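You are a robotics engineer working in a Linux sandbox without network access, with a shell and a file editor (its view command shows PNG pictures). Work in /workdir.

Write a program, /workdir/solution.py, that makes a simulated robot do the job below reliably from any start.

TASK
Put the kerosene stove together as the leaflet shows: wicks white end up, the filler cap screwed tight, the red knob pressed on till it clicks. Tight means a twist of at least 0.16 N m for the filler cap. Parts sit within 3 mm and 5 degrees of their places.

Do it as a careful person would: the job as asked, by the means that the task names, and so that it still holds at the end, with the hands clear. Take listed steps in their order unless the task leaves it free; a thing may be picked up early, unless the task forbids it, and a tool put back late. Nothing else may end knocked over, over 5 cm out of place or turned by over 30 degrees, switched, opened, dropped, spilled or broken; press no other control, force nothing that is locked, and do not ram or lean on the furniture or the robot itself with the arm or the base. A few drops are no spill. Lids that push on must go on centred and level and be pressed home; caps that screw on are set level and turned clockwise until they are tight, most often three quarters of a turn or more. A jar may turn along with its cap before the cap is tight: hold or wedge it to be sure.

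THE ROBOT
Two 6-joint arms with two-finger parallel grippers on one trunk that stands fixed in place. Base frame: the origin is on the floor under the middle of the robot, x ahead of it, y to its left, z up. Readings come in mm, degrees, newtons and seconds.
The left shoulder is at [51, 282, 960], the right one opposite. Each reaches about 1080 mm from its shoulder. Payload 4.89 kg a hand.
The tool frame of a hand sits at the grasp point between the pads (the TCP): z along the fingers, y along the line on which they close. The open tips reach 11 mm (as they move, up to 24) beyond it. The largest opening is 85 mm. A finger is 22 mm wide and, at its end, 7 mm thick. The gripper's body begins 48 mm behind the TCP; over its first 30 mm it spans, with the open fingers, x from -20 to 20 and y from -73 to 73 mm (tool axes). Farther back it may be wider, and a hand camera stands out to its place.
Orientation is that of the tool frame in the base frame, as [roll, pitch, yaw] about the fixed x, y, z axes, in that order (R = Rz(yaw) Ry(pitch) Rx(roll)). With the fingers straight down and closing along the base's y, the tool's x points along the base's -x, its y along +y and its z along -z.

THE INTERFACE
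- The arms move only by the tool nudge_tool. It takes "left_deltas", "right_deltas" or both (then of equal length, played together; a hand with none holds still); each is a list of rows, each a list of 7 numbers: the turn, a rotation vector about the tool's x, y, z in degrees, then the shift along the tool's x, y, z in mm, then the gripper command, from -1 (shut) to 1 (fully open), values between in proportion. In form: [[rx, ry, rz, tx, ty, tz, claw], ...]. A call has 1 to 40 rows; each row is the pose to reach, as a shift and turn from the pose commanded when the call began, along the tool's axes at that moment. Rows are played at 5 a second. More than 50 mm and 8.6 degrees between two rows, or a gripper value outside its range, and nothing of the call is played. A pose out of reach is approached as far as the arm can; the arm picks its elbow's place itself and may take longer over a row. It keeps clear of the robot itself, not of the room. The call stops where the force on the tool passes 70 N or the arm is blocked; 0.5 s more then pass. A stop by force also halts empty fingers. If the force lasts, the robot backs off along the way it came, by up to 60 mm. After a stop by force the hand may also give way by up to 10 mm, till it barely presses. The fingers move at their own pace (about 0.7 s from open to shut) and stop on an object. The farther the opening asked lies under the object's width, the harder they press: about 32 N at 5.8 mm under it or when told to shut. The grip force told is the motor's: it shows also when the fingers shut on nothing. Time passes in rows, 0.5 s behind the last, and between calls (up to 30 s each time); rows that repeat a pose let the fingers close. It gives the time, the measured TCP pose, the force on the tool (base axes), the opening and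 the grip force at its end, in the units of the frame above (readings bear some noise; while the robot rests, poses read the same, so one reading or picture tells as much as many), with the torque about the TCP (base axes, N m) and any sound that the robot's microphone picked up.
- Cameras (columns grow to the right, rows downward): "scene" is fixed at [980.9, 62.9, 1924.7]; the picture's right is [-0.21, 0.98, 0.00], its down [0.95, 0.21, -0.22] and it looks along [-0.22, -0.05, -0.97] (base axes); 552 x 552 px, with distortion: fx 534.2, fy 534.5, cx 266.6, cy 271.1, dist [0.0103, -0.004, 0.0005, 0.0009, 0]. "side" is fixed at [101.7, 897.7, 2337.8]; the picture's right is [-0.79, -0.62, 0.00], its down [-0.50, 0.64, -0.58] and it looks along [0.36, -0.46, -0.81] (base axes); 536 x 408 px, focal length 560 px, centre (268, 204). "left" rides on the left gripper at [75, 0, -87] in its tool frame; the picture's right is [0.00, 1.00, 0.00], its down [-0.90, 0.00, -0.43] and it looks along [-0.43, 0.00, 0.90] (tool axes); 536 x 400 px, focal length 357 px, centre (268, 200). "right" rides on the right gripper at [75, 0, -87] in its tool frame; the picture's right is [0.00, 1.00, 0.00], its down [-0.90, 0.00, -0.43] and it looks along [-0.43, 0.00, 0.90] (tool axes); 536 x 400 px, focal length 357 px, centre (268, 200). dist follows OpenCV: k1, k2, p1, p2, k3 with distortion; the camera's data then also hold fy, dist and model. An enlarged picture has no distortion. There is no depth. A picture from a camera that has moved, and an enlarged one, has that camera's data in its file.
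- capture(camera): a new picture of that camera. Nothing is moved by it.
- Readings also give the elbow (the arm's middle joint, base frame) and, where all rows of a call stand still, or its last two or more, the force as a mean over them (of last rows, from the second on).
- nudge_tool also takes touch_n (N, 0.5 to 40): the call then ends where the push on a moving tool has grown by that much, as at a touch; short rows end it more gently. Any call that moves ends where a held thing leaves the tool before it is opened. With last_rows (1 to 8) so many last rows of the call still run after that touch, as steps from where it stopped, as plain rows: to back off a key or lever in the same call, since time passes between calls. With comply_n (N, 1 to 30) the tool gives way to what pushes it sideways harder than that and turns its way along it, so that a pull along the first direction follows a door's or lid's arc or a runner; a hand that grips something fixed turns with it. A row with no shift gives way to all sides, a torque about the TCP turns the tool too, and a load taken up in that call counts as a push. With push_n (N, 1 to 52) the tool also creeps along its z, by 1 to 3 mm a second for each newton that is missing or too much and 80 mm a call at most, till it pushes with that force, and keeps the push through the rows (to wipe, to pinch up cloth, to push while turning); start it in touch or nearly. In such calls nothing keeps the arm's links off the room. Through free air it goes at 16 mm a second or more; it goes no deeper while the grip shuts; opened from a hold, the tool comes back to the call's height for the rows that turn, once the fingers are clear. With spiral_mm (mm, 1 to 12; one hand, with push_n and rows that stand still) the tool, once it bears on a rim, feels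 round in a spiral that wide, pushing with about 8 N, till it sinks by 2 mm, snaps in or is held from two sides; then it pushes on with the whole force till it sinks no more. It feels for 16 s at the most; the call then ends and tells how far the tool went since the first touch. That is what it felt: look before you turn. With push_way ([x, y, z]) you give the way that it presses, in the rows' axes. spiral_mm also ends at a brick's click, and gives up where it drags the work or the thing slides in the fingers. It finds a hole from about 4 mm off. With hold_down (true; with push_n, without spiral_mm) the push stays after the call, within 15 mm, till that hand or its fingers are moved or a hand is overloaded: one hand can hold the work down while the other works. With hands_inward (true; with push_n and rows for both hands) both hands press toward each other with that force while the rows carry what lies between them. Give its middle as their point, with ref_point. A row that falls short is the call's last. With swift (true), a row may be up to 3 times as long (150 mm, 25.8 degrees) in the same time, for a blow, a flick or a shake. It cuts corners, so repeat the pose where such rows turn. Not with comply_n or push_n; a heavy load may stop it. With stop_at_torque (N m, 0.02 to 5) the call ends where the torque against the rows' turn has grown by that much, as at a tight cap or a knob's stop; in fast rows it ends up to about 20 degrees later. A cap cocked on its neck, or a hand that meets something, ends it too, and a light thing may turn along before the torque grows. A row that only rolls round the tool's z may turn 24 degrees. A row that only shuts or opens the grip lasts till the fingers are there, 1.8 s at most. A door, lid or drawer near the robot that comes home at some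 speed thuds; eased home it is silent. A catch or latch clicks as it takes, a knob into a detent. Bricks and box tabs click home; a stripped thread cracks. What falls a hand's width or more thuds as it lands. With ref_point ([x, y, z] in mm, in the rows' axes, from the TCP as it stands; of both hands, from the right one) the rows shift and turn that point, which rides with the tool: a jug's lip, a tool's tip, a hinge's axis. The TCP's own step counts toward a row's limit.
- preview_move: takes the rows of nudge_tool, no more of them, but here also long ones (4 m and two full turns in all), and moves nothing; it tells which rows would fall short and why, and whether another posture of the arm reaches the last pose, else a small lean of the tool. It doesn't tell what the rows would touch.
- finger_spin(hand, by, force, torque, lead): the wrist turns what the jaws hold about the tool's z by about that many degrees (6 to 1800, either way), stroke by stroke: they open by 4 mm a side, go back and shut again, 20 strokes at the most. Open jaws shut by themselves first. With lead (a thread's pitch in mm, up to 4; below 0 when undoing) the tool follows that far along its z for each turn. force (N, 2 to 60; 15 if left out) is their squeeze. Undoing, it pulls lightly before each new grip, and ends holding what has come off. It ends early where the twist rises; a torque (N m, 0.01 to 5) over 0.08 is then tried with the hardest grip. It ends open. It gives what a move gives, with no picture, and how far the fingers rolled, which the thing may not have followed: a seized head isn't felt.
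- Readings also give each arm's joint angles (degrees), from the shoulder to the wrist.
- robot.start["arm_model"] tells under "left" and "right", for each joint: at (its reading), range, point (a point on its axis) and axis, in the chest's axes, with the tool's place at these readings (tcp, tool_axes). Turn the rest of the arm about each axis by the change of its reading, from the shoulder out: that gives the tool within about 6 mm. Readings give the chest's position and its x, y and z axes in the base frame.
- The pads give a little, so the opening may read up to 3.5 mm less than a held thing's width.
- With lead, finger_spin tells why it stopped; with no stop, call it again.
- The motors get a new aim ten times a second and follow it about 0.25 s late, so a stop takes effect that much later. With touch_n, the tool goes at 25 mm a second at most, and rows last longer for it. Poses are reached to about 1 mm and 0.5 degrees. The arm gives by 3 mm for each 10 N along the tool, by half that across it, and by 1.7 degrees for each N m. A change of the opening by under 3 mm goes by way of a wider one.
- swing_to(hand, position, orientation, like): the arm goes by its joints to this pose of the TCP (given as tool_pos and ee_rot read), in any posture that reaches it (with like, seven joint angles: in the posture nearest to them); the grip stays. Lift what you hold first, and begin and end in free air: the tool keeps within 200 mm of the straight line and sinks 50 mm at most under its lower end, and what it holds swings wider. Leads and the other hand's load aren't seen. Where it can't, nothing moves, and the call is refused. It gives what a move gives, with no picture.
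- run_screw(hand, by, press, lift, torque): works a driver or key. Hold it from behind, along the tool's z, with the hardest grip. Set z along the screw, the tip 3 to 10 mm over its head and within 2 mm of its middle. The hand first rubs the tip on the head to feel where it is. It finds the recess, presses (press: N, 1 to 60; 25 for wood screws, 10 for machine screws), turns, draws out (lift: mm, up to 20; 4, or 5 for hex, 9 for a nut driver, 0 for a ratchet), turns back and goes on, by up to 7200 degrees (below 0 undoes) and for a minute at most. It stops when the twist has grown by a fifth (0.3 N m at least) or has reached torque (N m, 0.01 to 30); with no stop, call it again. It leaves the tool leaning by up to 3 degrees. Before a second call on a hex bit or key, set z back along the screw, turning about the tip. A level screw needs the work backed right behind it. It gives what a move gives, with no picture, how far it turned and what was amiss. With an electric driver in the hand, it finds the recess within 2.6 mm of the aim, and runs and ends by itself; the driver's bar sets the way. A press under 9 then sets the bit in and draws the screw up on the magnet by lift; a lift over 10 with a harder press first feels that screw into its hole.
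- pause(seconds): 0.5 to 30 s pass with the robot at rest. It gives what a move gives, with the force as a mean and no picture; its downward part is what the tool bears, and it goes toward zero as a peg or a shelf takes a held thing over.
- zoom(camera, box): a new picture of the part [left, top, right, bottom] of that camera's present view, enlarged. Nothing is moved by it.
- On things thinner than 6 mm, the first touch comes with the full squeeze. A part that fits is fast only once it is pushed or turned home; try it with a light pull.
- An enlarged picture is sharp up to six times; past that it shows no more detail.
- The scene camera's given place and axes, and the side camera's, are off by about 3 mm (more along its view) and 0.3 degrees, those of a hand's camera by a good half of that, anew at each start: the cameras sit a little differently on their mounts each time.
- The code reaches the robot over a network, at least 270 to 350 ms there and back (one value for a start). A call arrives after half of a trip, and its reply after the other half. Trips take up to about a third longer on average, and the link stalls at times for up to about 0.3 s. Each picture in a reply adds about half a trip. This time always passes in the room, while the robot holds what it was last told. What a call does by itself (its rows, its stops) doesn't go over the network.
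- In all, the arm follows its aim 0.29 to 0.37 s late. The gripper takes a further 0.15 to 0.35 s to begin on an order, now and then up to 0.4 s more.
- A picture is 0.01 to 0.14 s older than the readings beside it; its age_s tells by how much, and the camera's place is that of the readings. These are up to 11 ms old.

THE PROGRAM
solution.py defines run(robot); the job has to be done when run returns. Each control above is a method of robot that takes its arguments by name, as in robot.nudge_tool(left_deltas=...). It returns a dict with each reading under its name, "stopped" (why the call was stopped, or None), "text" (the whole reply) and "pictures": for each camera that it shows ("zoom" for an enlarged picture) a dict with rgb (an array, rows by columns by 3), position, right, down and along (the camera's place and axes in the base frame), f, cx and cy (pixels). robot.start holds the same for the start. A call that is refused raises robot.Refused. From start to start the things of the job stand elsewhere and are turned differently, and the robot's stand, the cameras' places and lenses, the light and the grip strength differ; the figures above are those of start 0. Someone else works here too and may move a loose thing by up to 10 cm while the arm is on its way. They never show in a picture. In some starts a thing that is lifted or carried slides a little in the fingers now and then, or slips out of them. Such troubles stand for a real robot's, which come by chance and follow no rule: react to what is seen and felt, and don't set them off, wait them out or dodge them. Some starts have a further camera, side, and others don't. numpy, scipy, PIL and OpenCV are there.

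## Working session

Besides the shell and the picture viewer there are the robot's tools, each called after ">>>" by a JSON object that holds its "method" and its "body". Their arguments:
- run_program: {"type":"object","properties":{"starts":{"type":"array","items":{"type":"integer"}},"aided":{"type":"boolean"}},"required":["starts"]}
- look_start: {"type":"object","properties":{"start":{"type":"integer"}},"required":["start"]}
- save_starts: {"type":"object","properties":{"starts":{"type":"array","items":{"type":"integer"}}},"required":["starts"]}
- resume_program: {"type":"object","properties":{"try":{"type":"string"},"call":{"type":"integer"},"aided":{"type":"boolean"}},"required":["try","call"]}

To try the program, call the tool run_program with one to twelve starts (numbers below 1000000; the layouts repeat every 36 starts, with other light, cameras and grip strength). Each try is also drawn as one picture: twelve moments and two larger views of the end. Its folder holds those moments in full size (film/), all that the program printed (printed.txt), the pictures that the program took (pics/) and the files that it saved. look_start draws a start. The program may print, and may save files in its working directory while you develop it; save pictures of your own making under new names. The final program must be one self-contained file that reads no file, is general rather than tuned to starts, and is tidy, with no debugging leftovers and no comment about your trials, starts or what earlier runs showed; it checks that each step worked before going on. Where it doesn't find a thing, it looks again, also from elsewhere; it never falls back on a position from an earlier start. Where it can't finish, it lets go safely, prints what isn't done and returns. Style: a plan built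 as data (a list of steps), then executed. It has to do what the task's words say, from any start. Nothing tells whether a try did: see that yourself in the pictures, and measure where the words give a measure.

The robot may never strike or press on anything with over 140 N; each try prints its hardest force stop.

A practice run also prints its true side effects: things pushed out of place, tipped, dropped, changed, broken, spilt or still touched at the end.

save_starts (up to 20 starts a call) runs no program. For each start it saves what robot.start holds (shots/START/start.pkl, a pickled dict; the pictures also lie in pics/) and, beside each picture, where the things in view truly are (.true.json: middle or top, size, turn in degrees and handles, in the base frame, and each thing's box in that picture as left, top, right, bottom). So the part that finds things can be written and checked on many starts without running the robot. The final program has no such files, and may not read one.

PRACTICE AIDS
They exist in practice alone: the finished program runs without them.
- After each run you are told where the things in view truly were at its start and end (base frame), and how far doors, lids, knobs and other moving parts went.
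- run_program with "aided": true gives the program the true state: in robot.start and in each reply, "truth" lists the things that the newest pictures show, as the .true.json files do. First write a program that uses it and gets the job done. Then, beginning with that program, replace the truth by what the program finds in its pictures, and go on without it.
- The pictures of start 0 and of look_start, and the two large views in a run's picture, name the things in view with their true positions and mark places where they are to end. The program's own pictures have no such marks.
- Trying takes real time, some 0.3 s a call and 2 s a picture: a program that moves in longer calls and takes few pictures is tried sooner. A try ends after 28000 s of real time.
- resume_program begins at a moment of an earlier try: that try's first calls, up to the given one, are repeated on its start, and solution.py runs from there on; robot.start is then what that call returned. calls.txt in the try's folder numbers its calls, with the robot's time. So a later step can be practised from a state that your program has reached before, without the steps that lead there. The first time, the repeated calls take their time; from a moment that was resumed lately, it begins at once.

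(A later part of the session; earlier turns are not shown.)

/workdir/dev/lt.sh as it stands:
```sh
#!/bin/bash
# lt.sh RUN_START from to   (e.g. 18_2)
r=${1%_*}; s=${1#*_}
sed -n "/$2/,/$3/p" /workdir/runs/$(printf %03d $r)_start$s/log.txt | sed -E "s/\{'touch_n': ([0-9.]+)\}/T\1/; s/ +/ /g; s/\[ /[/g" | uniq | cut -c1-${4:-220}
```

>>> {"method": "run_program", "body": {"starts": [2,4,8,38,39,41,43,46,47,49,51,54]}}

```text
start 2: the program ran to its end; ended at 1300 s after 562 calls; force stops 0; side effects: none; picture: runs/025_start2/film.png
truly, at the start (base frame, mm): stove tank middle [871.0, -9.0, 794.0], turned -88.0 degrees; wick middle [742.0, -190.0, 766.0], turned -93.0 degrees; wick middle [740.0, -226.0, 766.0], turned -93.0 degrees; wick middle [739.0, -262.0, 766.0], turned -93.0 degrees; wick middle [737.0, -298.0, 766.0], turned -93.0 degrees; wick middle [780.0, -192.0, 766.0], turned -93.0 degrees; wick middle [778.0, -228.0, 766.0], turned -93.0 degrees; wick middle [776.0, -264.0, 766.0], turned -93.0 degrees; wick middle [775.0, -300.0, 766.0], turned -93.0 degrees; inner chimney middle [869.0, -467.0, 777.0], turned 122.0 degrees; outer chimney middle [1066.0, -461.0, 787.0], turned -163.0 degrees; heat shield middle [978.0, -251.0, 795.0], turned -85.0 degrees; flame spreader middle [850.0, -265.0, 753.0], turned -89.0 degrees; stove post middle [723.0, 396.0, 818.0], turned -90.0 degrees; stove post middle [723.0, 350.0, 818.0], turned -90.0 degrees; stove post middle [722.0, 304.0, 818.0], turned -90.0 degrees
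truly, at the end (base frame, mm): stove tank middle [817.0, -7.0, 794.0], turned -87.0 degrees; wick middle [781.0, -23.0, 846.0], turned -118.0 degrees; wick middle [803.0, -44.0, 846.0], turned -158.0 degrees; wick middle [834.0, -42.0, 846.0], turned -128.0 degrees; wick middle [852.0, 9.0, 846.0], turned -78.0 degrees; wick middle [830.0, 30.0, 846.0], turned -158.0 degrees; wick middle [800.0, 28.0, 846.0], turned -117.0 degrees; inner chimney middle [817.0, -7.0, 877.0], turned 155.0 degrees; outer chimney middle [816.0, -7.0, 872.0], turned -36.0 degrees; heat shield middle [818.0, -7.0, 870.0], turned -73.0 degrees; flame spreader middle [818.0, -8.0, 920.0], turned -67.0 degrees; stove post middle [742.0, 62.0, 888.0], turned -121.0 degrees; stove post middle [886.0, 69.0, 888.0], turned -118.0 degrees; stove post middle [892.0, -76.0, 888.0], turned -109.0 degrees; stove post middle [748.0, -82.0, 888.0], turned -118.0 degrees; pan support middle [817.0, -7.0, 961.0], turned 3.0 degrees
screw the filler cap on: the filler cap does not sit right #38
set the outer chimney on: the outer chimney slipped out of the fingers #122
found outer chimney on None [1122 -444  792] lean 90 to -165  #143
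put on None [896.8 -432.0 740.0 lean 0.0 yaw -72.9] #149
set the outer chimney on: the outer chimney slipped out of the fingers #150
The stove is put together. #212
END 1056s real #212

start 4: the program ran to its end; ended at 1030 s after 443 calls; force stops 0; side effects: none; picture: runs/025_start4/film.png
truly, at the start (base frame, mm): stove tank middle [840.0, 18.0, 794.0], turned -62.0 degrees; wick middle [665.0, -204.0, 766.0], turned -84.0 degrees; wick middle [668.0, -240.0, 766.0], turned -84.0 degrees; wick middle [672.0, -276.0, 766.0], turned -84.0 degrees; wick middle [676.0, -312.0, 766.0], turned -84.0 degrees; wick middle [702.0, -200.0, 766.0], turned -84.0 degrees; wick middle [706.0, -236.0, 766.0], turned -84.0 degrees; wick middle [710.0, -272.0, 766.0], turned -84.0 degrees; wick middle [714.0, -308.0, 766.0], turned -84.0 degrees; inner chimney middle [739.0, -402.0, 777.0], turned -102.0 degrees; outer chimney middle [982.0, -447.0, 787.0], turned -111.0 degrees; heat shield middle [964.0, -269.0, 795.0], turned -78.0 degrees; flame spreader middle [803.0, -308.0, 753.0], turned -109.0 degrees; stove post middle [672.0, 372.0, 818.0], turned -95.0 degrees; stove post middle [668.0, 327.0, 818.0], turned -95.0 degrees; stove post middle [664.0, 281.0, 818.0], turned -95.0 degrees
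truly, at the end (base frame, mm): stove tank middle [840.0, 18.0, 794.0], turned -62.0 degrees; wick middle [815.0, -13.0, 846.0], turned -122.0 degrees; wick middle [844.0, -21.0, 846.0], turned -72.0 degrees; wick middle [865.0, 48.0, 846.0], turned -89.0 degrees; wick middle [836.0, 57.0, 846.0], turned -31.0 degrees; inner chimney middle [840.0, 18.0, 877.0], turned -74.0 degrees; outer chimney middle [840.0, 19.0, 872.0], turned -83.0 degrees; heat shield middle [841.0, 17.0, 870.0], turned -70.0 degrees; flame spreader middle [840.0, 18.0, 920.0], turned -92.0 degrees; stove post middle [743.0, 48.0, 888.0], turned -125.0 degrees; stove post middle [870.0, 115.0, 888.0], turned -112.0 degrees; stove post middle [937.0, -12.0, 888.0], turned -123.0 degrees; stove post middle [810.0, -80.0, 888.0], turned -109.0 degrees; pan support middle [841.0, 18.0, 961.0], turned -63.0 degrees; filler cap middle [793.0, 107.0, 826.0], turned 10.0 degrees; wick knob middle [751.0, -29.0, 831.0], turned -158.0 degrees
The stove is put together. #157
END 753s real #157

start 8: the program ran to its end; ended at 1512 s after 600 calls; force stops 0; side effects: none; picture: runs/025_start8/film.png
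truly, at the start (base frame, mm): stove tank middle [931.0, 171.0, 794.0], turned 179.0 degrees; wick middle [711.0, -140.0, 766.0], turned -64.0 degrees; wick middle [726.0, -173.0, 766.0], turned -64.0 degrees; wick middle [742.0, -205.0, 766.0], turned -64.0 degrees; wick middle [757.0, -237.0, 766.0], turned -64.0 degrees; wick middle [745.0, -124.0, 766.0], turned -64.0 degrees; wick middle [761.0, -156.0, 766.0], turned -64.0 degrees; wick middle [776.0, -189.0, 766.0], turned -64.0 degrees; wick middle [792.0, -221.0, 766.0], turned -64.0 degrees; inner chimney middle [774.0, -318.0, 777.0], turned -68.0 degrees; outer chimney middle [982.0, -316.0, 787.0], turned -152.0 degrees; heat shield middle [989.0, -108.0, 795.0], turned 15.0 degrees; flame spreader middle [679.0, -362.0, 753.0], turned 112.0 degrees; stove post middle [695.0, 557.0, 818.0], turned -94.0 degrees; stove post middle [692.0, 511.0, 818.0], turned -94.0 degrees; stove post middle [688.0, 465.0, 818.0], turned -94.0 degrees
truly, at the end (base frame, mm): stove tank middle [803.0, 52.0, 794.0], turned -140.0 degrees; wick middle [815.0, 14.0, 846.0], turned -18.0 degrees; wick middle [786.0, 17.0, 846.0], turned -59.0 degrees; wick middle [821.0, 87.0, 846.0], turned -92.0 degrees; wick middle [792.0, 89.0, 846.0], turned -50.0 degrees; inner chimney middle [804.0, 51.0, 877.0], turned -49.0 degrees; outer chimney middle [804.0, 51.0, 872.0], turned -38.0 degrees; heat shield middle [804.0, 51.0, 870.0], turned -5.0 degrees; flame spreader middle [805.0, 51.0, 920.0], turned 142.0 degrees; stove post middle [812.0, 154.0, 888.0], turned -138.0 degrees; stove post middle [905.0, 43.0, 888.0], turned -129.0 degrees; stove post middle [795.0, -50.0, 888.0], turned -129.0 degrees; stove post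 middle [702.0, 61.0, 888.0], turned -128.0 degrees; pan support middle [804.0, 51.0, 961.0], turned 130.0 degrees; wick knob middle [738.0, 129.0, 831.0], turned 142.0 degrees; post block middle [690.0, 489.0, 755.0], turned -94.0 degrees
set the outer chimney on: the outer chimney slipped out of the fingers #112
found outer chimney on None [1121 -294  792] lean 90 to -172  #136
set the outer chimney on: the outer chimney is not where it was expected #141
found outer chimney on None [1121 -294  792] lean 90 to -172  #165
put on None [928.4 -303.8 740.0 lean 0.0 yaw -75.8] #171
set the heat shield on: the heat shield slipped out of the fingers #185
The stove is put together. #236
END 1192s real #236

start 38: the program ran to its end; ended at 312 s after 193 calls; force stops 0; side effects: none; picture: runs/025_start38/film.png
truly, at the start (base frame, mm): stove tank middle [871.0, -9.0, 794.0], turned -88.0 degrees; wick middle [742.0, -190.0, 766.0], turned -93.0 degrees; wick middle [740.0, -226.0, 766.0], turned -93.0 degrees; wick middle [739.0, -262.0, 766.0], turned -93.0 degrees; wick middle [737.0, -298.0, 766.0], turned -93.0 degrees; wick middle [780.0, -192.0, 766.0], turned -93.0 degrees; wick middle [778.0, -228.0, 766.0], turned -93.0 degrees; wick middle [776.0, -264.0, 766.0], turned -93.0 degrees; wick middle [775.0, -300.0, 766.0], turned -93.0 degrees; inner chimney middle [869.0, -467.0, 777.0], turned 122.0 degrees; outer chimney middle [1066.0, -461.0, 787.0], turned -163.0 degrees; heat shield middle [978.0, -251.0, 795.0], turned -85.0 degrees; flame spreader middle [850.0, -265.0, 753.0], turned -89.0 degrees; stove post middle [723.0, 396.0, 818.0], turned -90.0 degrees; stove post middle [723.0, 350.0, 818.0], turned -90.0 degrees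; stove post middle [722.0, 304.0, 818.0], turned -90.0 degrees
truly, at the end (base frame, mm): stove tank middle [871.0, -9.0, 794.0], turned -88.0 degrees; wick middle [742.0, -190.0, 766.0], turned -93.0 degrees; wick middle [740.0, -226.0, 766.0], turned -93.0 degrees; wick middle [739.0, -262.0, 766.0], turned -93.0 degrees; wick middle [737.0, -298.0, 766.0], turned -93.0 degrees; wick middle [780.0, -192.0, 766.0], turned -93.0 degrees; wick middle [778.0, -228.0, 766.0], turned -93.0 degrees; wick middle [776.0, -264.0, 766.0], turned -93.0 degrees; wick middle [775.0, -300.0, 766.0], turned -93.0 degrees; inner chimney middle [869.0, -467.0, 777.0], turned 122.0 degrees; outer chimney middle [1066.0, -461.0, 787.0], turned -163.0 degrees; heat shield middle [978.0, -251.0, 795.0], turned -85.0 degrees; flame spreader middle [850.0, -265.0, 753.0], turned -89.0 degrees; stove post middle [723.0, 396.0, 818.0], turned -90.0 degrees; stove post middle [723.0, 350.0, 818.0], turned -90.0 degrees; stove post middle [722.0, 304.0, 818.0], turned -90.0 degrees
bring the tank within reach: the tank is not where it was expected #18
bring the tank within reach: the tank is not where it was expected #30
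bring the tank within reach: the tank is not where it was expected #42
bring the tank within reach: the tank is not where it was expected #54
bring the tank within reach: the tank is not where it was expected #66
bring the tank within reach: the tank is not where it was expected #78
bring the tank within reach: the tank is not where it was expected #90
bring the tank within reach: the tank is not where it was expected #102
bring the tank within reach: the tank is not where it was expected #114
bring the tank within reach: the tank is not where it was expected #126
bring the tank within reach: the tank is not where it was expected #138
bring the tank within reach: the tank is not where it was expected #150
Not done: bring the tank within reach; calibrate the hand cameras; press the red knob on; screw the filler cap on; bring the tank  #150
END 325s real #150

start 39: the program ran to its end; ended at 1076 s after 471 calls; force stops 0; side effects: none; picture: runs/025_start39/film.png
truly, at the start (base frame, mm): stove tank middle [865.0, -25.0, 794.0], turned 113.0 degrees; wick middle [688.0, -288.0, 766.0], turned -92.0 degrees; wick middle [686.0, -324.0, 766.0], turned -92.0 degrees; wick middle [685.0, -360.0, 766.0], turned -92.0 degrees; wick middle [684.0, -396.0, 766.0], turned -92.0 degrees; wick middle [726.0, -289.0, 766.0], turned -92.0 degrees; wick middle [724.0, -325.0, 766.0], turned -92.0 degrees; wick middle [723.0, -361.0, 766.0], turned -92.0 degrees; wick middle [722.0, -397.0, 766.0], turned -92.0 degrees; inner chimney middle [816.0, -592.0, 777.0], turned 171.0 degrees; outer chimney middle [937.0, -519.0, 787.0], turned 56.0 degrees; heat shield middle [962.0, -333.0, 795.0], turned -18.0 degrees; flame spreader middle [807.0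, -312.0, 753.0], turned -85.0 degrees; stove post middle [699.0, 358.0, 818.0], turned -98.0 degrees; stove post middle [692.0, 313.0, 818.0], turned -98.0 degrees; stove post middle [686.0, 267.0, 818.0], turned -98.0 degrees
truly, at the end (base frame, mm): stove tank middle [811.0, -9.0, 794.0], turned 114.0 degrees; wick middle [837.0, 19.0, 846.0], turned -25.0 degrees; wick middle [809.0, 30.0, 846.0], turned -24.0 degrees; wick middle [782.0, 18.0, 846.0], turned -15.0 degrees; wick middle [784.0, -38.0, 846.0], turned -126.0 degrees; wick middle [812.0, -48.0, 846.0], turned -76.0 degrees; wick middle [839.0, -36.0, 846.0], turned -25.0 degrees; inner chimney middle [810.0, -9.0, 877.0], turned -145.0 degrees; outer chimney middle [810.0, -8.0, 872.0], turned 88.0 degrees; heat shield middle [811.0, -10.0, 870.0], turned 7.0 degrees; flame spreader middle [810.0, -8.0, 920.0], turned -61.0 degrees; stove post middle [906.0, -46.0, 888.0], turned -126.0 degrees; stove post middle [774.0, -105.0, 888.0], turned -127.0 degrees; stove post middle [715.0, 27.0, 888.0], turned -116.0 degrees; stove post middle [847.0, 86.0, 888.0], turned -106.0 degrees; pan support middle [811.0, -9.0, 961.0], turned -156.0 degrees
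put post 1 in: the post does not sit right #132
The stove is put together. #168
END 796s real #168

start 41: the program ran to its end; ended at 1053 s after 454 calls; force stops 0; side effects: none; picture: runs/025_start41/film.png
truly, at the start (base frame, mm): stove tank middle [806.0, 94.0, 794.0], turned -92.0 degrees; wick middle [651.0, -131.0, 766.0], turned -89.0 degrees; wick middle [651.0, -167.0, 766.0], turned -89.0 degrees; wick middle [652.0, -203.0, 766.0], turned -89.0 degrees; wick middle [653.0, -239.0, 766.0], turned -89.0 degrees; wick middle [689.0, -130.0, 766.0], turned -89.0 degrees; wick middle [689.0, -166.0, 766.0], turned -89.0 degrees; wick middle [690.0, -202.0, 766.0], turned -89.0 degrees; wick middle [691.0, -238.0, 766.0], turned -89.0 degrees; inner chimney middle [893.0, -408.0, 777.0], turned -177.0 degrees; outer chimney middle [1061.0, -283.0, 787.0], turned 3.0 degrees; heat shield middle [858.0, -144.0, 795.0], turned -74.0 degrees; flame spreader middle [872.0, -296.0, 753.0], turned -19.0 degrees; stove post middle [696.0, 475.0, 818.0], turned -88.0 degrees; stove post middle [697.0, 429.0, 818.0], turned -88.0 degrees; stove post middle [698.0, 383.0, 818.0], turned -88.0 degrees
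truly, at the end (base frame, mm): stove tank middle [770.0, 79.0, 794.0], turned -90.0 degrees; wick middle [733.0, 64.0, 846.0], turned -110.0 degrees; wick middle [755.0, 43.0, 846.0], turned -59.0 degrees; wick middle [806.0, 94.0, 846.0], turned -99.0 degrees; wick middle [785.0, 115.0, 846.0], turned -58.0 degrees; inner chimney middle [769.0, 80.0, 877.0], turned -137.0 degrees; outer chimney middle [770.0, 80.0, 872.0], turned 32.0 degrees; heat shield middle [770.0, 79.0, 870.0], turned -85.0 degrees; flame spreader middle [769.0, 81.0, 920.0], turned 11.0 degrees; stove post middle [698.0, 151.0, 888.0], turned -119.0 degrees; stove post middle [842.0, 151.0, 888.0], turned -110.0 degrees; stove post middle [841.0, 7.0, 888.0], turned -120.0 degrees; stove post middle [697.0, 7.0, 888.0], turned -111.0 degrees; pan support middle [770.0, 79.0, 961.0], turned 0.0 degrees; filler cap middle [770.0, 180.0, 826.0], turned 94.0 degrees; wick knob middle [669.0, 79.0, 831.0], turned 123.0 degrees
The stove is put together. #162
END 746s real #162

start 43: the program ran to its end; ended at 1156 s after 499 calls; force stops 0; side effects: none; picture: runs/025_start43/film.png
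truly, at the start (base frame, mm): stove tank middle [882.0, 119.0, 794.0], turned -98.0 degrees; wick middle [711.0, -90.0, 766.0], turned -74.0 degrees; wick middle [721.0, -124.0, 766.0], turned -74.0 degrees; wick middle [731.0, -159.0, 766.0], turned -74.0 degrees; wick middle [741.0, -194.0, 766.0], turned -74.0 degrees; wick middle [747.0, -79.0, 766.0], turned -74.0 degrees; wick middle [757.0, -114.0, 766.0], turned -74.0 degrees; wick middle [767.0, -148.0, 766.0], turned -74.0 degrees; wick middle [777.0, -183.0, 766.0], turned -74.0 degrees; inner chimney middle [825.0, -276.0, 777.0], turned -122.0 degrees; outer chimney middle [996.0, -299.0, 787.0], turned -5.0 degrees; heat shield middle [923.0, -130.0, 795.0], turned -100.0 degrees; flame spreader middle [697.0, -307.0, 753.0], turned -77.0 degrees; stove post middle [686.0, 403.0, 818.0], turned -97.0 degrees; stove post middle [681.0, 358.0, 818.0], turned -97.0 degrees; stove post middle [675.0, 312.0, 818.0], turned -97.0 degrees
truly, at the end (base frame, mm): stove tank middle [777.0, 106.0, 794.0], turned -97.0 degrees; wick middle [740.0, 96.0, 846.0], turned -57.0 degrees; wick middle [758.0, 72.0, 846.0], turned -56.0 degrees; wick middle [811.0, 88.0, 846.0], turned -26.0 degrees; wick middle [796.0, 140.0, 846.0], turned -106.0 degrees; wick middle [787.0, 69.0, 846.0], turned -55.0 degrees; wick middle [815.0, 117.0, 846.0], turned 4.0 degrees; wick middle [766.0, 143.0, 846.0], turned -14.0 degrees; wick middle [743.0, 126.0, 846.0], turned -25.0 degrees; inner chimney middle [777.0, 106.0, 877.0], turned -99.0 degrees; outer chimney middle [777.0, 107.0, 872.0], turned 9.0 degrees; heat shield middle [778.0, 107.0, 870.0], turned -88.0 degrees; flame spreader middle [776.0, 106.0, 920.0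], turned -52.0 degrees; stove post middle [714.0, 187.0, 888.0], turned -116.0 degrees; stove post middle [857.0, 170.0, 888.0], turned -110.0 degrees; stove post middle [840.0, 26.0, 888.0], turned -117.0 degrees
lay the pan support on: the pan support is not where it was expected #161
The stove is put together. #172
END 871s real #172

start 46: the program ran to its end; ended at 1054 s after 458 calls; force stops 0; side effects: none; picture: runs/025_start46/film.png
truly, at the start (base frame, mm): stove tank middle [835.0, -44.0, 794.0], turned -98.0 degrees; wick middle [653.0, -257.0, 766.0], turned -80.0 degrees; wick middle [659.0, -292.0, 766.0], turned -80.0 degrees; wick middle [666.0, -328.0, 766.0], turned -80.0 degrees; wick middle [672.0, -363.0, 766.0], turned -80.0 degrees; wick middle [690.0, -250.0, 766.0], turned -80.0 degrees; wick middle [696.0, -285.0, 766.0], turned -80.0 degrees; wick middle [703.0, -321.0, 766.0], turned -80.0 degrees; wick middle [709.0, -356.0, 766.0], turned -80.0 degrees; inner chimney middle [823.0, -404.0, 777.0], turned 109.0 degrees; outer chimney middle [953.0, -496.0, 787.0], turned -84.0 degrees; heat shield middle [956.0, -304.0, 795.0], turned -91.0 degrees; flame spreader middle [821.0, -245.0, 753.0], turned 164.0 degrees; stove post middle [692.0, 320.0, 818.0], turned -89.0 degrees; stove post middle [692.0, 274.0, 818.0], turned -89.0 degrees; stove post middle [693.0, 228.0, 818.0], turned -89.0 degrees
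truly, at the end (base frame, mm): stove tank middle [806.0, -24.0, 794.0], turned -98.0 degrees; wick middle [768.0, -34.0, 846.0], turned -17.0 degrees; wick middle [785.0, -57.0, 846.0], turned -68.0 degrees; wick middle [815.0, -62.0, 846.0], turned -28.0 degrees; wick middle [843.0, -14.0, 846.0], turned -19.0 degrees; wick middle [839.0, -44.0, 846.0], turned -28.0 degrees; wick middle [826.0, 9.0, 846.0], turned -68.0 degrees; wick middle [796.0, 14.0, 846.0], turned -19.0 degrees; wick middle [772.0, -4.0, 846.0], turned -19.0 degrees; inner chimney middle [805.0, -24.0, 877.0], turned 141.0 degrees; outer chimney middle [805.0, -23.0, 872.0], turned -42.0 degrees; heat shield middle [805.0, -24.0, 870.0], turned -69.0 degrees; flame spreader middle [805.0, -24.0, 920.0], turned -174.0 degrees; stove post middle [745.0, 58.0, 888.0], turned -108.0 degrees; stove post middle [887.0, 37.0, 888.0], turned -108.0 degrees; stove post middle [867.0, -106.0, 888.0], turned -108.0 degrees
The stove is put together. #165
END 763s real #165

start 47: the program ran to its end; ended at 1249 s after 543 calls; force stops 0; side effects: none; picture: runs/025_start47/film.png
truly, at the start (base frame, mm): stove tank middle [900.0, 50.0, 794.0], turned -90.0 degrees; wick middle [735.0, -175.0, 766.0], turned -81.0 degrees; wick middle [741.0, -211.0, 766.0], turned -81.0 degrees; wick middle [747.0, -246.0, 766.0], turned -81.0 degrees; wick middle [752.0, -282.0, 766.0], turned -81.0 degrees; wick middle [773.0, -169.0, 766.0], turned -81.0 degrees; wick middle [779.0, -205.0, 766.0], turned -81.0 degrees; wick middle [784.0, -240.0, 766.0], turned -81.0 degrees; wick middle [790.0, -276.0, 766.0], turned -81.0 degrees; inner chimney middle [876.0, -309.0, 777.0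], turned -70.0 degrees; outer chimney middle [1019.0, -370.0, 787.0], turned 10.0 degrees; heat shield middle [1046.0, -194.0, 795.0], turned -86.0 degrees; flame spreader middle [721.0, -93.0, 753.0], turned -102.0 degrees; stove post middle [724.0, 407.0, 818.0], turned -95.0 degrees; stove post middle [720.0, 362.0, 818.0], turned -95.0 degrees; stove post middle [716.0, 316.0, 818.0], turned -95.0 degrees
truly, at the end (base frame, mm): stove tank middle [802.0, 78.0, 794.0], turned -86.0 degrees; wick middle [767.0, 61.0, 846.0], turned -66.0 degrees; wick middle [790.0, 41.0, 846.0], turned -95.0 degrees; wick middle [837.0, 95.0, 846.0], turned -5.0 degrees; wick middle [814.0, 115.0, 846.0], turned -96.0 degrees; inner chimney middle [802.0, 77.0, 877.0], turned -47.0 degrees; outer chimney middle [802.0, 78.0, 872.0], turned 34.0 degrees; heat shield middle [801.0, 78.0, 870.0], turned -52.0 degrees; flame spreader middle [803.0, 76.0, 920.0], turned -89.0 degrees; stove post middle [725.0, 145.0, 888.0], turned -126.0 degrees; stove post middle [869.0, 154.0, 888.0], turned -110.0 degrees; stove post middle [879.0, 11.0, 888.0], turned -117.0 degrees; stove post middle [735.0, 1.0, 888.0], turned -117.0 degrees; pan support middle [802.0, 79.0, 961.0], turned -86.0 degrees; filler cap middle [795.0, 179.0, 826.0], turned 98.0 degrees; wick knob middle [701.0, 71.0, 831.0], turned 86.0 degrees
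The stove is put together. #178
END 903s real #178

start 49: the program ran to its end; ended at 1133 s after 481 calls; force stops 0; side effects: none; picture: runs/025_start49/film.png
truly, at the start (base frame, mm): stove tank middle [882.0, -5.0, 794.0], turned 88.0 degrees; wick middle [671.0, -136.0, 766.0], turned -85.0 degrees; wick middle [674.0, -172.0, 766.0], turned -85.0 degrees; wick middle [677.0, -208.0, 766.0], turned -85.0 degrees; wick middle [680.0, -244.0, 766.0], turned -85.0 degrees; wick middle [709.0, -133.0, 766.0], turned -85.0 degrees; wick middle [712.0, -169.0, 766.0], turned -85.0 degrees; wick middle [715.0, -205.0, 766.0], turned -85.0 degrees; wick middle [718.0, -241.0, 766.0], turned -85.0 degrees; inner chimney middle [811.0, -462.0, 777.0], turned -78.0 degrees; outer chimney middle [966.0, -455.0, 787.0], turned 175.0 degrees; heat shield middle [989.0, -240.0, 795.0], turned 96.0 degrees; flame spreader middle [845.0, -340.0, 753.0], turned 119.0 degrees; stove post middle [676.0, 383.0, 818.0], turned -93.0 degrees; stove post middle [673.0, 337.0, 818.0], turned -93.0 degrees; stove post middle [671.0, 291.0, 818.0], turned -93.0 degrees
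truly, at the end (base frame, mm): stove tank middle [803.0, 31.0, 794.0], turned 89.0 degrees; wick middle [839.0, 45.0, 846.0], turned -60.0 degrees; wick middle [818.0, 66.0, 846.0], turned -61.0 degrees; wick middle [789.0, 67.0, 846.0], turned -71.0 degrees; wick middle [767.0, 16.0, 846.0], turned -31.0 degrees; wick middle [787.0, -5.0, 846.0], turned -70.0 degrees; wick middle [817.0, -6.0, 846.0], turned -122.0 degrees; inner chimney middle [804.0, 31.0, 877.0], turned -50.0 degrees; outer chimney middle [803.0, 32.0, 872.0], turned -154.0 degrees; heat shield middle [802.0, 30.0, 870.0], turned 124.0 degrees; flame spreader middle [803.0, 31.0, 920.0], turned 136.0 degrees; stove post middle [874.0, -43.0, 888.0], turned -122.0 degrees; stove post middle [730.0, -40.0, 888.0], turned -120.0 degrees; stove post middle [733.0, 104.0, 888.0], turned -101.0 degrees; stove post middle [877.0, 102.0, 888.0], turned -101.0 degrees; pan support middle [804.0, 30.0, 961.0], turned -91.0 degrees
set the outer chimney on: the outer chimney is not where it was expected #113
The stove is put together. #171
END 838s real #171

start 51: the program ran to its end; ended at 1317 s after 568 calls; force stops 0; side effects: none; picture: runs/025_start51/film.png
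truly, at the start (base frame, mm): stove tank middle [864.0, 49.0, 794.0], turned -178.0 degrees; wick middle [659.0, -128.0, 766.0], turned -95.0 degrees; wick middle [655.0, -164.0, 766.0], turned -95.0 degrees; wick middle [652.0, -200.0, 766.0], turned -95.0 degrees; wick middle [649.0, -236.0, 766.0], turned -95.0 degrees; wick middle [696.0, -132.0, 766.0], turned -95.0 degrees; wick middle [693.0, -168.0, 766.0], turned -95.0 degrees; wick middle [690.0, -204.0, 766.0], turned -95.0 degrees; wick middle [686.0, -239.0, 766.0], turned -95.0 degrees; inner chimney middle [792.0, -171.0, 777.0], turned -72.0 degrees; outer chimney middle [1128.0, -305.0, 787.0], turned 146.0 degrees; heat shield middle [960.0, -179.0, 795.0], turned -91.0 degrees; flame spreader middle [782.0, -332.0, 753.0], turned -71.0 degrees; stove post middle [688.0, 504.0, 818.0], turned -93.0 degrees; stove post middle [685.0, 458.0, 818.0], turned -93.0 degrees; stove post middle [683.0, 412.0, 818.0], turned -93.0 degrees
truly, at the end (base frame, mm): stove tank middle [799.0, 25.0, 794.0], turned -137.0 degrees; wick middle [783.0, -11.0, 846.0], turned -158.0 degrees; wick middle [813.0, -12.0, 846.0], turned -80.0 degrees; wick middle [816.0, 60.0, 846.0], turned -67.0 degrees; wick middle [786.0, 61.0, 846.0], turned -81.0 degrees; inner chimney middle [799.0, 25.0, 877.0], turned -59.0 degrees; outer chimney middle [799.0, 26.0, 872.0], turned -178.0 degrees; heat shield middle [800.0, 25.0, 870.0], turned -82.0 degrees; flame spreader middle [799.0, 26.0, 920.0], turned -50.0 degrees; stove post middle [804.0, 127.0, 888.0], turned -117.0 degrees; stove post middle [902.0, 20.0, 888.0], turned -127.0 degrees; stove post middle [795.0, -77.0, 888.0], turned -128.0 degrees; stove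 post middle [698.0, 29.0, 888.0], turned -118.0 degrees; pan support middle [799.0, 24.0, 961.0], turned 132.0 degrees; filler cap middle [874.0, 93.0, 826.0], turned -118.0 degrees; wick knob middle [731.0, 99.0, 831.0], turned 138.0 degrees
found heat shield on None [ 961 -178  792] lean 0 to -89  #24
put on None [936.5 -377.4 740.0 lean 0.0 yaw 0.0] #136
lay the pan support on: the pan support is not where it was expected #182
The stove is put together. #193
END 1027s real #193

start 54: the program ran to its end; ended at 1454 s after 654 calls; force stops 0; side effects: none; picture: runs/025_start54/film.png
truly, at the start (base frame, mm): stove tank middle [934.0, -67.0, 794.0], turned -86.0 degrees; wick middle [742.0, -251.0, 766.0], turned -98.0 degrees; wick middle [737.0, -287.0, 766.0], turned -98.0 degrees; wick middle [732.0, -322.0, 766.0], turned -98.0 degrees; wick middle [727.0, -358.0, 766.0], turned -98.0 degrees; wick middle [779.0, -256.0, 766.0], turned -98.0 degrees; wick middle [775.0, -292.0, 766.0], turned -98.0 degrees; wick middle [770.0, -327.0, 766.0], turned -98.0 degrees; wick middle [765.0, -363.0, 766.0], turned -98.0 degrees; inner chimney middle [772.0, -530.0, 777.0], turned -22.0 degrees; outer chimney middle [965.0, -478.0, 787.0], turned -17.0 degrees; heat shield middle [993.0, -310.0, 795.0], turned 83.0 degrees; flame spreader middle [734.0, -79.0, 753.0], turned -68.0 degrees; stove post middle [713.0, 348.0, 818.0], turned -89.0 degrees; stove post middle [715.0, 302.0, 818.0], turned -89.0 degrees; stove post middle [716.0, 256.0, 818.0], turned -89.0 degrees
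truly, at the end (base frame, mm): stove tank middle [917.0, -18.0, 794.0], turned -56.0 degrees; wick middle [925.0, -56.0, 846.0], turned -127.0 degrees; wick middle [939.0, 15.0, 846.0], turned -129.0 degrees; wick middle [908.0, 20.0, 846.0], turned -81.0 degrees; inner chimney middle [916.0, -18.0, 877.0], turned 13.0 degrees; outer chimney middle [916.0, -17.0, 872.0], turned 18.0 degrees; heat shield middle [917.0, -18.0, 870.0], turned 107.0 degrees; flame spreader middle [915.0, -19.0, 920.0], turned -74.0 degrees; stove post middle [817.0, 1.0, 888.0], turned -105.0 degrees; stove post middle [936.0, 82.0, 888.0], turned -106.0 degrees; stove post middle [1017.0, -37.0, 888.0], turned -105.0 degrees; stove post middle [898.0, -118.0, 888.0], turned -106.0 degrees; pan support middle [917.0, -18.0, 961.0], turned 35.0 degrees; filler cap middle [860.0, 65.0, 826.0], turned 106.0 degrees; wick knob middle [833.0, -75.0, 831.0], turned -10.0 degrees; post block middle [715.0, 280.0, 755.0], turned -89.0 degrees
bring the tank within reach: the tank slipped out of the fingers #18
bring the tank within reach: the tank slipped out of the fingers #40
bring the tank within reach: the tank slipped out of the fingers #52
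The stove is put together. #222
END 1049s real #222
```

```bash
cd /workdir && python dev/stat.py 25 900; dev/lt.sh 25_38 "bring the tank" "not where" 170 | head -30
```

```text
025_start2 32 N !screw the filler cap on: the filler cap does not sit right; !set the outer chimney on: the outer chimney slipped out of the fingers; left chimney on; !found outer chimney on None [1122 -444  792] lean 90 to -165 ; BIG(outer chimney True slid [0. 0.4 5.9] turn [-1.5 1.5 -0.8]); left chimney on; !set the outer chimney on: the outer chimney slipped out of the fingers; spiral(2 in)
== bring the tank within reach (54s real, call 13)
 14r t26 n18 [815.2 -42.3 1021.1] F[0.1 0.4 0.1] g85.1/0 
 see tank [12] 0.93/536 [872.5 -9.0 738.0 lean 0.4 yaw -178.3]
 16r t30 n8 [851. -0.9 944.3] F[0.4 -0.5 0.3] g85.1/0 
 see tank [13] 0.90/479 [872.7 -9.4 737.9 lean 0.2 yaw -178.2]
 18r t34 n8 [834.3 -31.4 917.2] F[-0.4 0.2 0.6] g85.1/0 
 see tank [14] 0.91/457 [873.3 -7.8 738.6 lean 0.1 yaw -178.2]
 20r t38 n8 [868.6 -36.3 946.4] F[0.1 0.5 -1. ] g85.1/0 
 see tank [15] 0.82/488 [871.8 -8.2 737.7 lean 0.3 yaw -178.3]
 22r t42 n11 [747. -250.8 1091.2] F[0.3 -0.9 0.2] g85.1/0 
 see tank [16] 0.91/493 [872.3 -7.6 737.4 lean 0.2 yaw -178.2]
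 see tank [12] 0.83/536 [871.6 -9.2 740.0 lean 0.0 yaw -178.0]
 see tank [13] 0.90/480 [871.6 -9.2 740.0 lean 0.0 yaw -178.0]
 see tank [14] 0.88/457 [871.6 -9.2 740.0 lean 0.0 yaw -178.0]
 see tank [15] 0.85/488 [871.6 -9.2 740.0 lean 0.0 yaw -178.0]
 see tank [16] 0.91/493 [871.6 -9.2 740.0 lean 0.0 yaw -178.0]
 CAL right [0.2 -0.1 -1. ] [-0.8 -1.3 -2.5] [-0.26, 0.12, -0.21] [871.6 -9.2 740.0 lean 0.0 yaw -178.0] scene [5.4 -0.9 0. ]
 24l t50 n22 [875.9 -10.9 917.7] F[0. -0.3 -0.4] g62.1/0 
 see tank [17] 0.41/437 [870.3 -10.5 740.0 lean 0.0 yaw -177.7]
bring the tank within reach: the tank is not where it was expected
 42l t79 n2 [875.9 -9.8 959.4] F[0.2 -0.5 -0.4] g62.1/0 
 43l t84 n22 [398.7 331.5 1039.1] F[-0.4 0.3 -0.6] g62.1/0 
 see heat shield [31] 1.00/132 [978.5 -250.9 740.0 lean 0.0 yaw 0.0]
 see pan support [32] 0.92/218 [974.4 289.2 740.0 lean 0.0 yaw 6.4]
 see wick block [33] 0.98/43 [759.1 -245.1 740.0 lean 0.0 yaw 87.4]
 see post block [34] 1.00/39 [723.0 326.6 740.0 lean 0.0 yaw 89.6]
 see red knob [35] 0.96/49 [708.6 -386.4 740.0 lean 0.0 yaw 0.0]
 see filler cap [36] 0.98/52 [775.6 156.4 740.0 lean 0.0 yaw 0.0]
 see flame spreader [37] 0.91/97 [850.4 -265.0 740.0 lean 0.0 yaw 0.0]
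 see outer chimney [38] 0.93/132 [1067.0 -461.5 740.0 lean 0.0 yaw 0.0]Traceback (most recent call last):
  File "/workdir/dev/stat.py", line 21, in <module>
    print(d.split('/')[-1], re.search(r'g[\d.]+/([1-9]\d)', '\n'.join(L))[1], 'N', '; '.join(notes)[:int(sys.argv[2]) if len(sys.argv) > 2 else 600])
                            ~~~~~~~~~~~~~~~~~~~~~~~~~~~~~~~~~~~~~~~~~~~~~^^^
TypeError: 'NoneType' object is not subscriptable
```

```bash
cd /workdir && sed -i "s|re.search(r'g\[\\\\d.\]+/(\[1-9\]\\\\d)', '\\\\n'.join(L))\[1\]|(re.search(r'g[\\\\d.]+/([1-9]\\\\d)', '\\\\n'.join(L)) or '??')[1]|" dev/stat.py && python dev/stat.py 25 700 | tail -n +2
```

```text
025_start38 ? N !bring the tank within reach: the tank is not where it was expected; !bring the tank within reach: the tank is not where it was expected; !bring the tank within reach: the tank is not where it was expected; !bring the tank within reach: the tank is not where it was expected; !bring the tank within reach: the tank is not where it was expected; !bring the tank within reach: the tank is not where it was expected; !bring the tank within reach: the tank is not where it was expected; !bring the tank within reach: the tank is not where it was expected; !bring the tank within reach: the tank is not where it was expected; !bring the tank within reach: the tank is not where it was expected; !bring the
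025_start39 41 N spiral(4 in); !put post 1 in: the post does not sit right
025_start4 33 N BIG(post True slid [ 3.8 0.2 13.1] turn [-0.4 -0.3 0.1])
025_start41 22 N 
025_start43 40 N spiral(cap on); spiral(7 in); spiral(3 in); !lay the pan support on: the pan support is not where it was expected
025_start46 25 N 
025_start47 38 N BIG(pan support True slid [1. 0.2 2.7] turn [-1. -0.1 0.1])
025_start49 20 N !set the outer chimney on: the outer chimney is not where it was expected
025_start51 36 N !found heat shield on None [ 961 -178  792] lean 0 to -89 ; spiral(cap on); !lay the pan support on: the pan support is not where it was expected
025_start54 24 N left within reach; !bring the tank within reach: the tank slipped out of the fingers; left within reach; left within reach; !bring the tank within reach: the tank slipped out of the fingers; left within reach; !bring the tank within reach: the tank slipped out of the fingers; left within reach
025_start8 29 N spiral(6 in); !set the outer chimney on: the outer chimney slipped out of the fingers; left chimney on; !found outer chimney on None [1121 -294  792] lean 90 to -172 ; !set the outer chimney on: the outer chimney is not where it was expected; !found outer chimney on None [1121 -294  792] lean 90 to -172 ; unseen chimney on; BIG(outer chimney True slid [0.6 0.4 5.6] turn [-0.6 -1.4 0.1]); left shield on; !set the heat shield on: the heat shield slipped out of the fingers
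SITS max xy,z,lean: {'red knob': [0.9, 0.4, 1.2], 'filler cap': [1.3, 0.9, 6.0], 'wick': [1.4, 0.5, 1.8], 'inner chimney': [0.9, 0.2, 0.4], 'flame spreader': [2.5, 0.7, 1.6], 'outer chimney': [1.3, 0.6, 0.4], 'heat shield': [1.2, 0.3, 0.3], 'post': [2.5, 1.3, 1.2], 'pan support': [0.9, 0.7, 0.2]}
support min/5%: {'tank': (0.0, 0.52), 'red knob': (0.61, 0.72), 'filler cap': (0.49, 0.61), 'pan support': (0.04, 0.59), 'heat shield': (0.29, 0.67), 'wick block': (0.79, 0.89), 'post block': (0.87, 0.96), 'flame spreader': (0.35, 0.52), 'outer chimney': (0.02, 0.14), 'inner chimney': (0.48, 0.66), 'wick': (0.48, 0.69), 'post': (0.54, 0.7)}
```

```bash
cd /workdir && dev/lt.sh 25_2 "screw the filler" "bring the" 150 | grep -v "^ *see \(heat\|pan\|post\|wick\|flame\|outer\|inner\)" | tail -42
```

```text
 76l t151 n25 [774.7 157.3 801.6] F[0.2 -1.3 0.2] g47.1/0 T4 
 see filler cap [32] 0.77/52 [775.5 157.0 740.0 lean 0.0 yaw 0.0]
 78l t155 n9 [774.3 157.2 767.6] F[0.6 -0.6 0. ] g47.1/0 T4 
 79l t157 n2 [774.4 157.2 767.7] F[0.4 1.1 0. ] g28.1/33 
 GRASP filler cap left head -50 tilt 0 gap 28.1 hold [-0.9 0. 27.6]
 80l t159 n6 [775.3 157.1 799.2] F[0. 0.1 -0.6] g28.1/33 T12 
 81l t161 n5 [774.4 158.2 930.9] F[0.7 0.6 -0.7] g28.1/33 
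 82l t163 n5 [812. 94.8 932.3] F[-0.5 0. 0.3] g28.1/33 
 83r t166 n11 [681.2 -242.9 1092.4] F[0.4 -0.4 0.3] g84.8/0 
 see tank [33] 0.87/524 [817.3 -6.8 740.0 lean 0.0 yaw -177.5]
 85l t171 n14 [813.2 94.7 870. ] F[-0.5 -0.6 -1. ] g28.1/34 T4 
 see tank [34] 0.88/24 [818.4 -6.8 740.0 lean 0.0 yaw -177.0]
 see tank [35] 0.76/293 [817.6 -6.8 740.0 lean 0.0 yaw -177.0]
 see filler cap [34, 35] 0.74/34 [813.7 94.4 842.5 lean 0.8 yaw -16.5]
 HELD filler cap True slid [0.4 0.1 -0.3] turn [-0. -0.9 -0. ] 
 88l t174 n2 [812.6 93.7 868.3] F[-0.2 0.1 -0.1] g28.1/33 
 89l t175 n2 [814.1 94.9 868.3] F[-0.3 -0.1 0.1] g28.1/33 
 90l t176 n2 [812.3 94.3 868.6] F[0.8 -0.3 -1.1] g28.1/33 
 91l t180 n21 [812.2 94.2 851.9] F[0.9 -0.3 0.2] g28.0/33 T4 TOUCH@13
 92l t231 n0 [812.5 93.9 849. ] F[-0.6 -0.1 0.2] g42.8/0 {'by': 720, 'force': 20, 'lead': 1.5, 'torque': 0.25} fingers rolled: 720.0 | strokes: 6
 93l t270 n0 [812. 93.8 847.7] F[0.4 0.3 0.1] g42.0/0 {'by': 720, 'force': 20, 'lead': 1.5, 'torque': 0.25} fingers rolled: 383.0 | strokes: 5 | stopp
 94l t272 n2 [812. 93.8 847.7] F[-1. 0.1 -0.7] g43.9/0 
 95l t274 n4 [811.3 95.1 883.4] F[0.1 0.3 -0.2] g43.9/0 
 see tank [36] 0.75/20 [819.5 -6.9 740.0 lean 0.0 yaw -177.0]
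 see tank [37] 0.79/310 [817.4 -6.9 740.0 lean 0.0 yaw -177.0]
 see filler cap [36, 37] 0.51/104 [813.8 94.2 818.3 lean 0.7 yaw -177.0]
 see filler cap [36, 37] 0.62/103 [814.2 94.1 818.2 lean 6.0 yaw -177.3]
 SITS filler cap False [-0. 0.2 -0.8] lean 6.0
screw the filler cap on: the filler cap does not sit right
 98l t278 n2 [811.2 94. 927.4] F[-0.9 0.1 -0.7] g43.9/0 
 99l t282 n18 [399.2 328.3 1039.3] F[-0.7 0. 0.5] g43.9/0 
 100r t285 n11 [399.3 -330.1 1039.9] F[-0.4 0.2 -0.3] g84.8/0 
 see tank [39] 0.91/544 [817.0 -6.9 740.0 lean 0.0 yaw -177.4]
 110l t296 n17 [796.6 99.3 916.9] F[0.3 -0.1 -0.2] g85.1/0 
 111r t299 n11 [682.4 -244.7 1090.5] F[0.4 0.7 -0.2] g84.8/0 
 see tank [47] 0.88/515 [817.3 -6.8 740.0 lean 0.0 yaw -177.4]
 see tank [48] 0.80/19 [817.9 -6.9 740.0 lean 0.0 yaw -177.4]
 see tank [49] 0.87/309 [817.1 -6.9 739.9 lean 0.0 yaw -177.4]
 see filler cap [48, 49] 0.63/104 [814.3 94.4 818.0 lean 9.1 yaw -177.3]
 see filler cap [48, 49] 0.76/104 [813.2 94.3 818.2 lean 0.9 yaw -177.3]
 SITS filler cap True [0. 0.3 -0.8] lean 0.9
== bring the tank within reach (247s real, call 114)
```

```bash
cd /workdir && for s in 43 51; do dev/lt.sh 25_$s "lay the pan" "not where" 150 | head -14; done; dev/lt.sh 25_49 "set the outer" "not where" 150 | head; dev/lt.sh 25_51 "find the parts" "bring the" 150 | cut -c1-130 | head -40
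```

```text
== lay the pan support on (815s real, call 464)
 465l t1080 n16 [859.8 527.9 986.3] F[0.6 -0.3 0.5] g85.3/0 
 see pan support [159] 0.87/203 [891.4 453.2 740.0 lean 0.0 yaw 21.1]
 467l t1089 n39 [862.9 529.7 799.1] F[-0.6 0.1 -0.4] g85.3/0 T4 
 see pan support [160] 0.04/112 [886.4 469.7 740.0 lean 0.0 yaw 29.9]
lay the pan support on: the pan support is not where it was expected
== lay the pan support on (972s real, call 533)
 534l t1239 n12 [921.8 329.5 986.7] F[-0.7 0.2 -0.1] g85.2/0 
 see pan support [180] 0.83/199 [893.5 406.6 740.0 lean 0.0 yaw 20.7]
 536l t1249 n39 [922.7 328.3 800. ] F[-0.3 -0.2 0.7] g85.2/0 T4 
 see pan support [181] 0.07/61 [877.4 421.2 740.0 lean 0.0 yaw 17.0]
lay the pan support on: the pan support is not where it was expected
== set the outer chimney on (523s real, call 310)
 311r t744 n20 [947.2 -505.7 974.2] F[0.3 1. 0. ] g15.8/0 
 see outer chimney [111] 0.87/132 [965.8 -455.4 740.0 lean 0.0 yaw 0.0]
 313r t749 n20 [954.2 -505.2 881.8] F[-0.5 0.6 -0.6] g15.8/0 T4 
 see outer chimney [112] 0.07/111 [973.0 -469.3 740.0 lean 0.0 yaw 0.0]
set the outer chimney on: the outer chimney is not where it was expected
== find the parts (0s real, call 0)
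 1l t3 n11 [399.3 330. 1039.6] F[0.5 -0.5 -0.3] g85.4/0 
 2r t6 n10 [400.6 -329.8 1040.8] F[0.2 -0.1 0.8] g85.5/0 
 survey tank [[855, 46]]
 see tank [2] 0.88/565 [854.8 50.2 740.0 lean 0.0 yaw 91.7]
 survey heat shield [[967, -203]]
 see heat shield [3] 0.16/106 [959.7 -192.5 740.0 lean 0.0 yaw 0.0]
 survey pan support [[883, 408]]
 see pan support [4] 0.89/219 [882.7 408.5 740.0 lean 0.0 yaw 20.7]
 survey wick block [[662, -183], [669, 414]]
 see wick block [5] 1.00/43 [661.4 -184.1 740.0 lean 0.0 yaw 84.8]
 survey post block [[675, 435], [674, 393]]
 see post block [6] 0.97/31 [672.4 438.4 740.0 lean 0.0 yaw 86.7]
 survey red knob [[654, -370]]
 see red knob [7] 0.94/49 [655.4 -369.1 740.0 lean 0.0 yaw 0.0]
 survey filler cap [[670, 222]]
 see filler cap [8] 0.98/52 [669.6 222.6 740.0 lean 0.0 yaw 0.0]
 survey flame spreader [[773, -331]]
 see flame spreader [9] 0.88/97 [771.6 -331.7 740.0 lean 0.0 yaw 0.0]
 survey outer chimney [[1118, -302]]
 see outer chimney [10] 0.90/132 [1118.8 -303.9 740.0 lean 0.0 yaw 0.0]
 survey inner chimney [[787, -172], [799, -167], [771, -173], [1130, 288]]
 see inner chimney [11] 0.71/112 [784.6 -170.7 740.0 lean 0.0 yaw 0.0]
 LEAD 12 [893. 0.] 0.52 [843.0 62.0 740.0 lean 0.0 yaw 0.0]
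 LEAD 13 [773. 0.] 0.43 [849.9 -12.9 815.5 lean 90.0 yaw 174.9]
 LEAD 14 [893. -120.] 0.44 [953.0 -180.0 740.0 lean 0.0 yaw 0.0]
 LEAD 15 [893. 120.] 0.50 [845.0 62.0 740.0 lean 0.0 yaw 0.0]
 LEAD 16 [773. -120.] 0.39 [856.5 -153.6 815.5 lean 90.0 yaw 163.7]
 LEAD 17 [773. 120.] 0.35 [829.0 80.0 740.0 lean 0.0 yaw 0.0]
 LEAD 18 [1013. 0.] 0.38 [1040.1 -35.4 890.5 lean 90.0 yaw 10.2]
 LEAD 19 [653. 0.] 0.27 [691.2 -85.9 815.5 lean 90.0 yaw 104.8]
 LEAD 20 [1013. -120.] 0.44 [951.0 -180.0 740.0 lean 0.0 yaw 0.0]
 23l t75 n16 [770.9 89. 1112.1] F[0.4 0.4 0.2] g85.4/0 
 see heat shield [21] 0.39/132 [857.9 52.0 871.5 lean 9.4 yaw 9.0]
 see heat shield [21] 0.36/130 [858.3 51.9 870.6 lean 9.7 yaw 0.6]
 see heat shield [21] 0.36/130 [857.7 51.9 871.8 lean 9.4 yaw 0.6]
 see heat shield [21] 0.39/132 [857.9 52.0 871.5 lean 9.4 yaw 9.0]
 see heat shield [21] 0.36/130 [858.3 51.9 870.6 lean 9.7 yaw 0.6]
 see heat shield [21] 0.36/130 [857.7 51.9 871.8 lean 9.4 yaw 0.6]
 see heat shield [21] 0.08/108 [850.4 65.8 868.2 lean 19.2 yaw -5.3]
```

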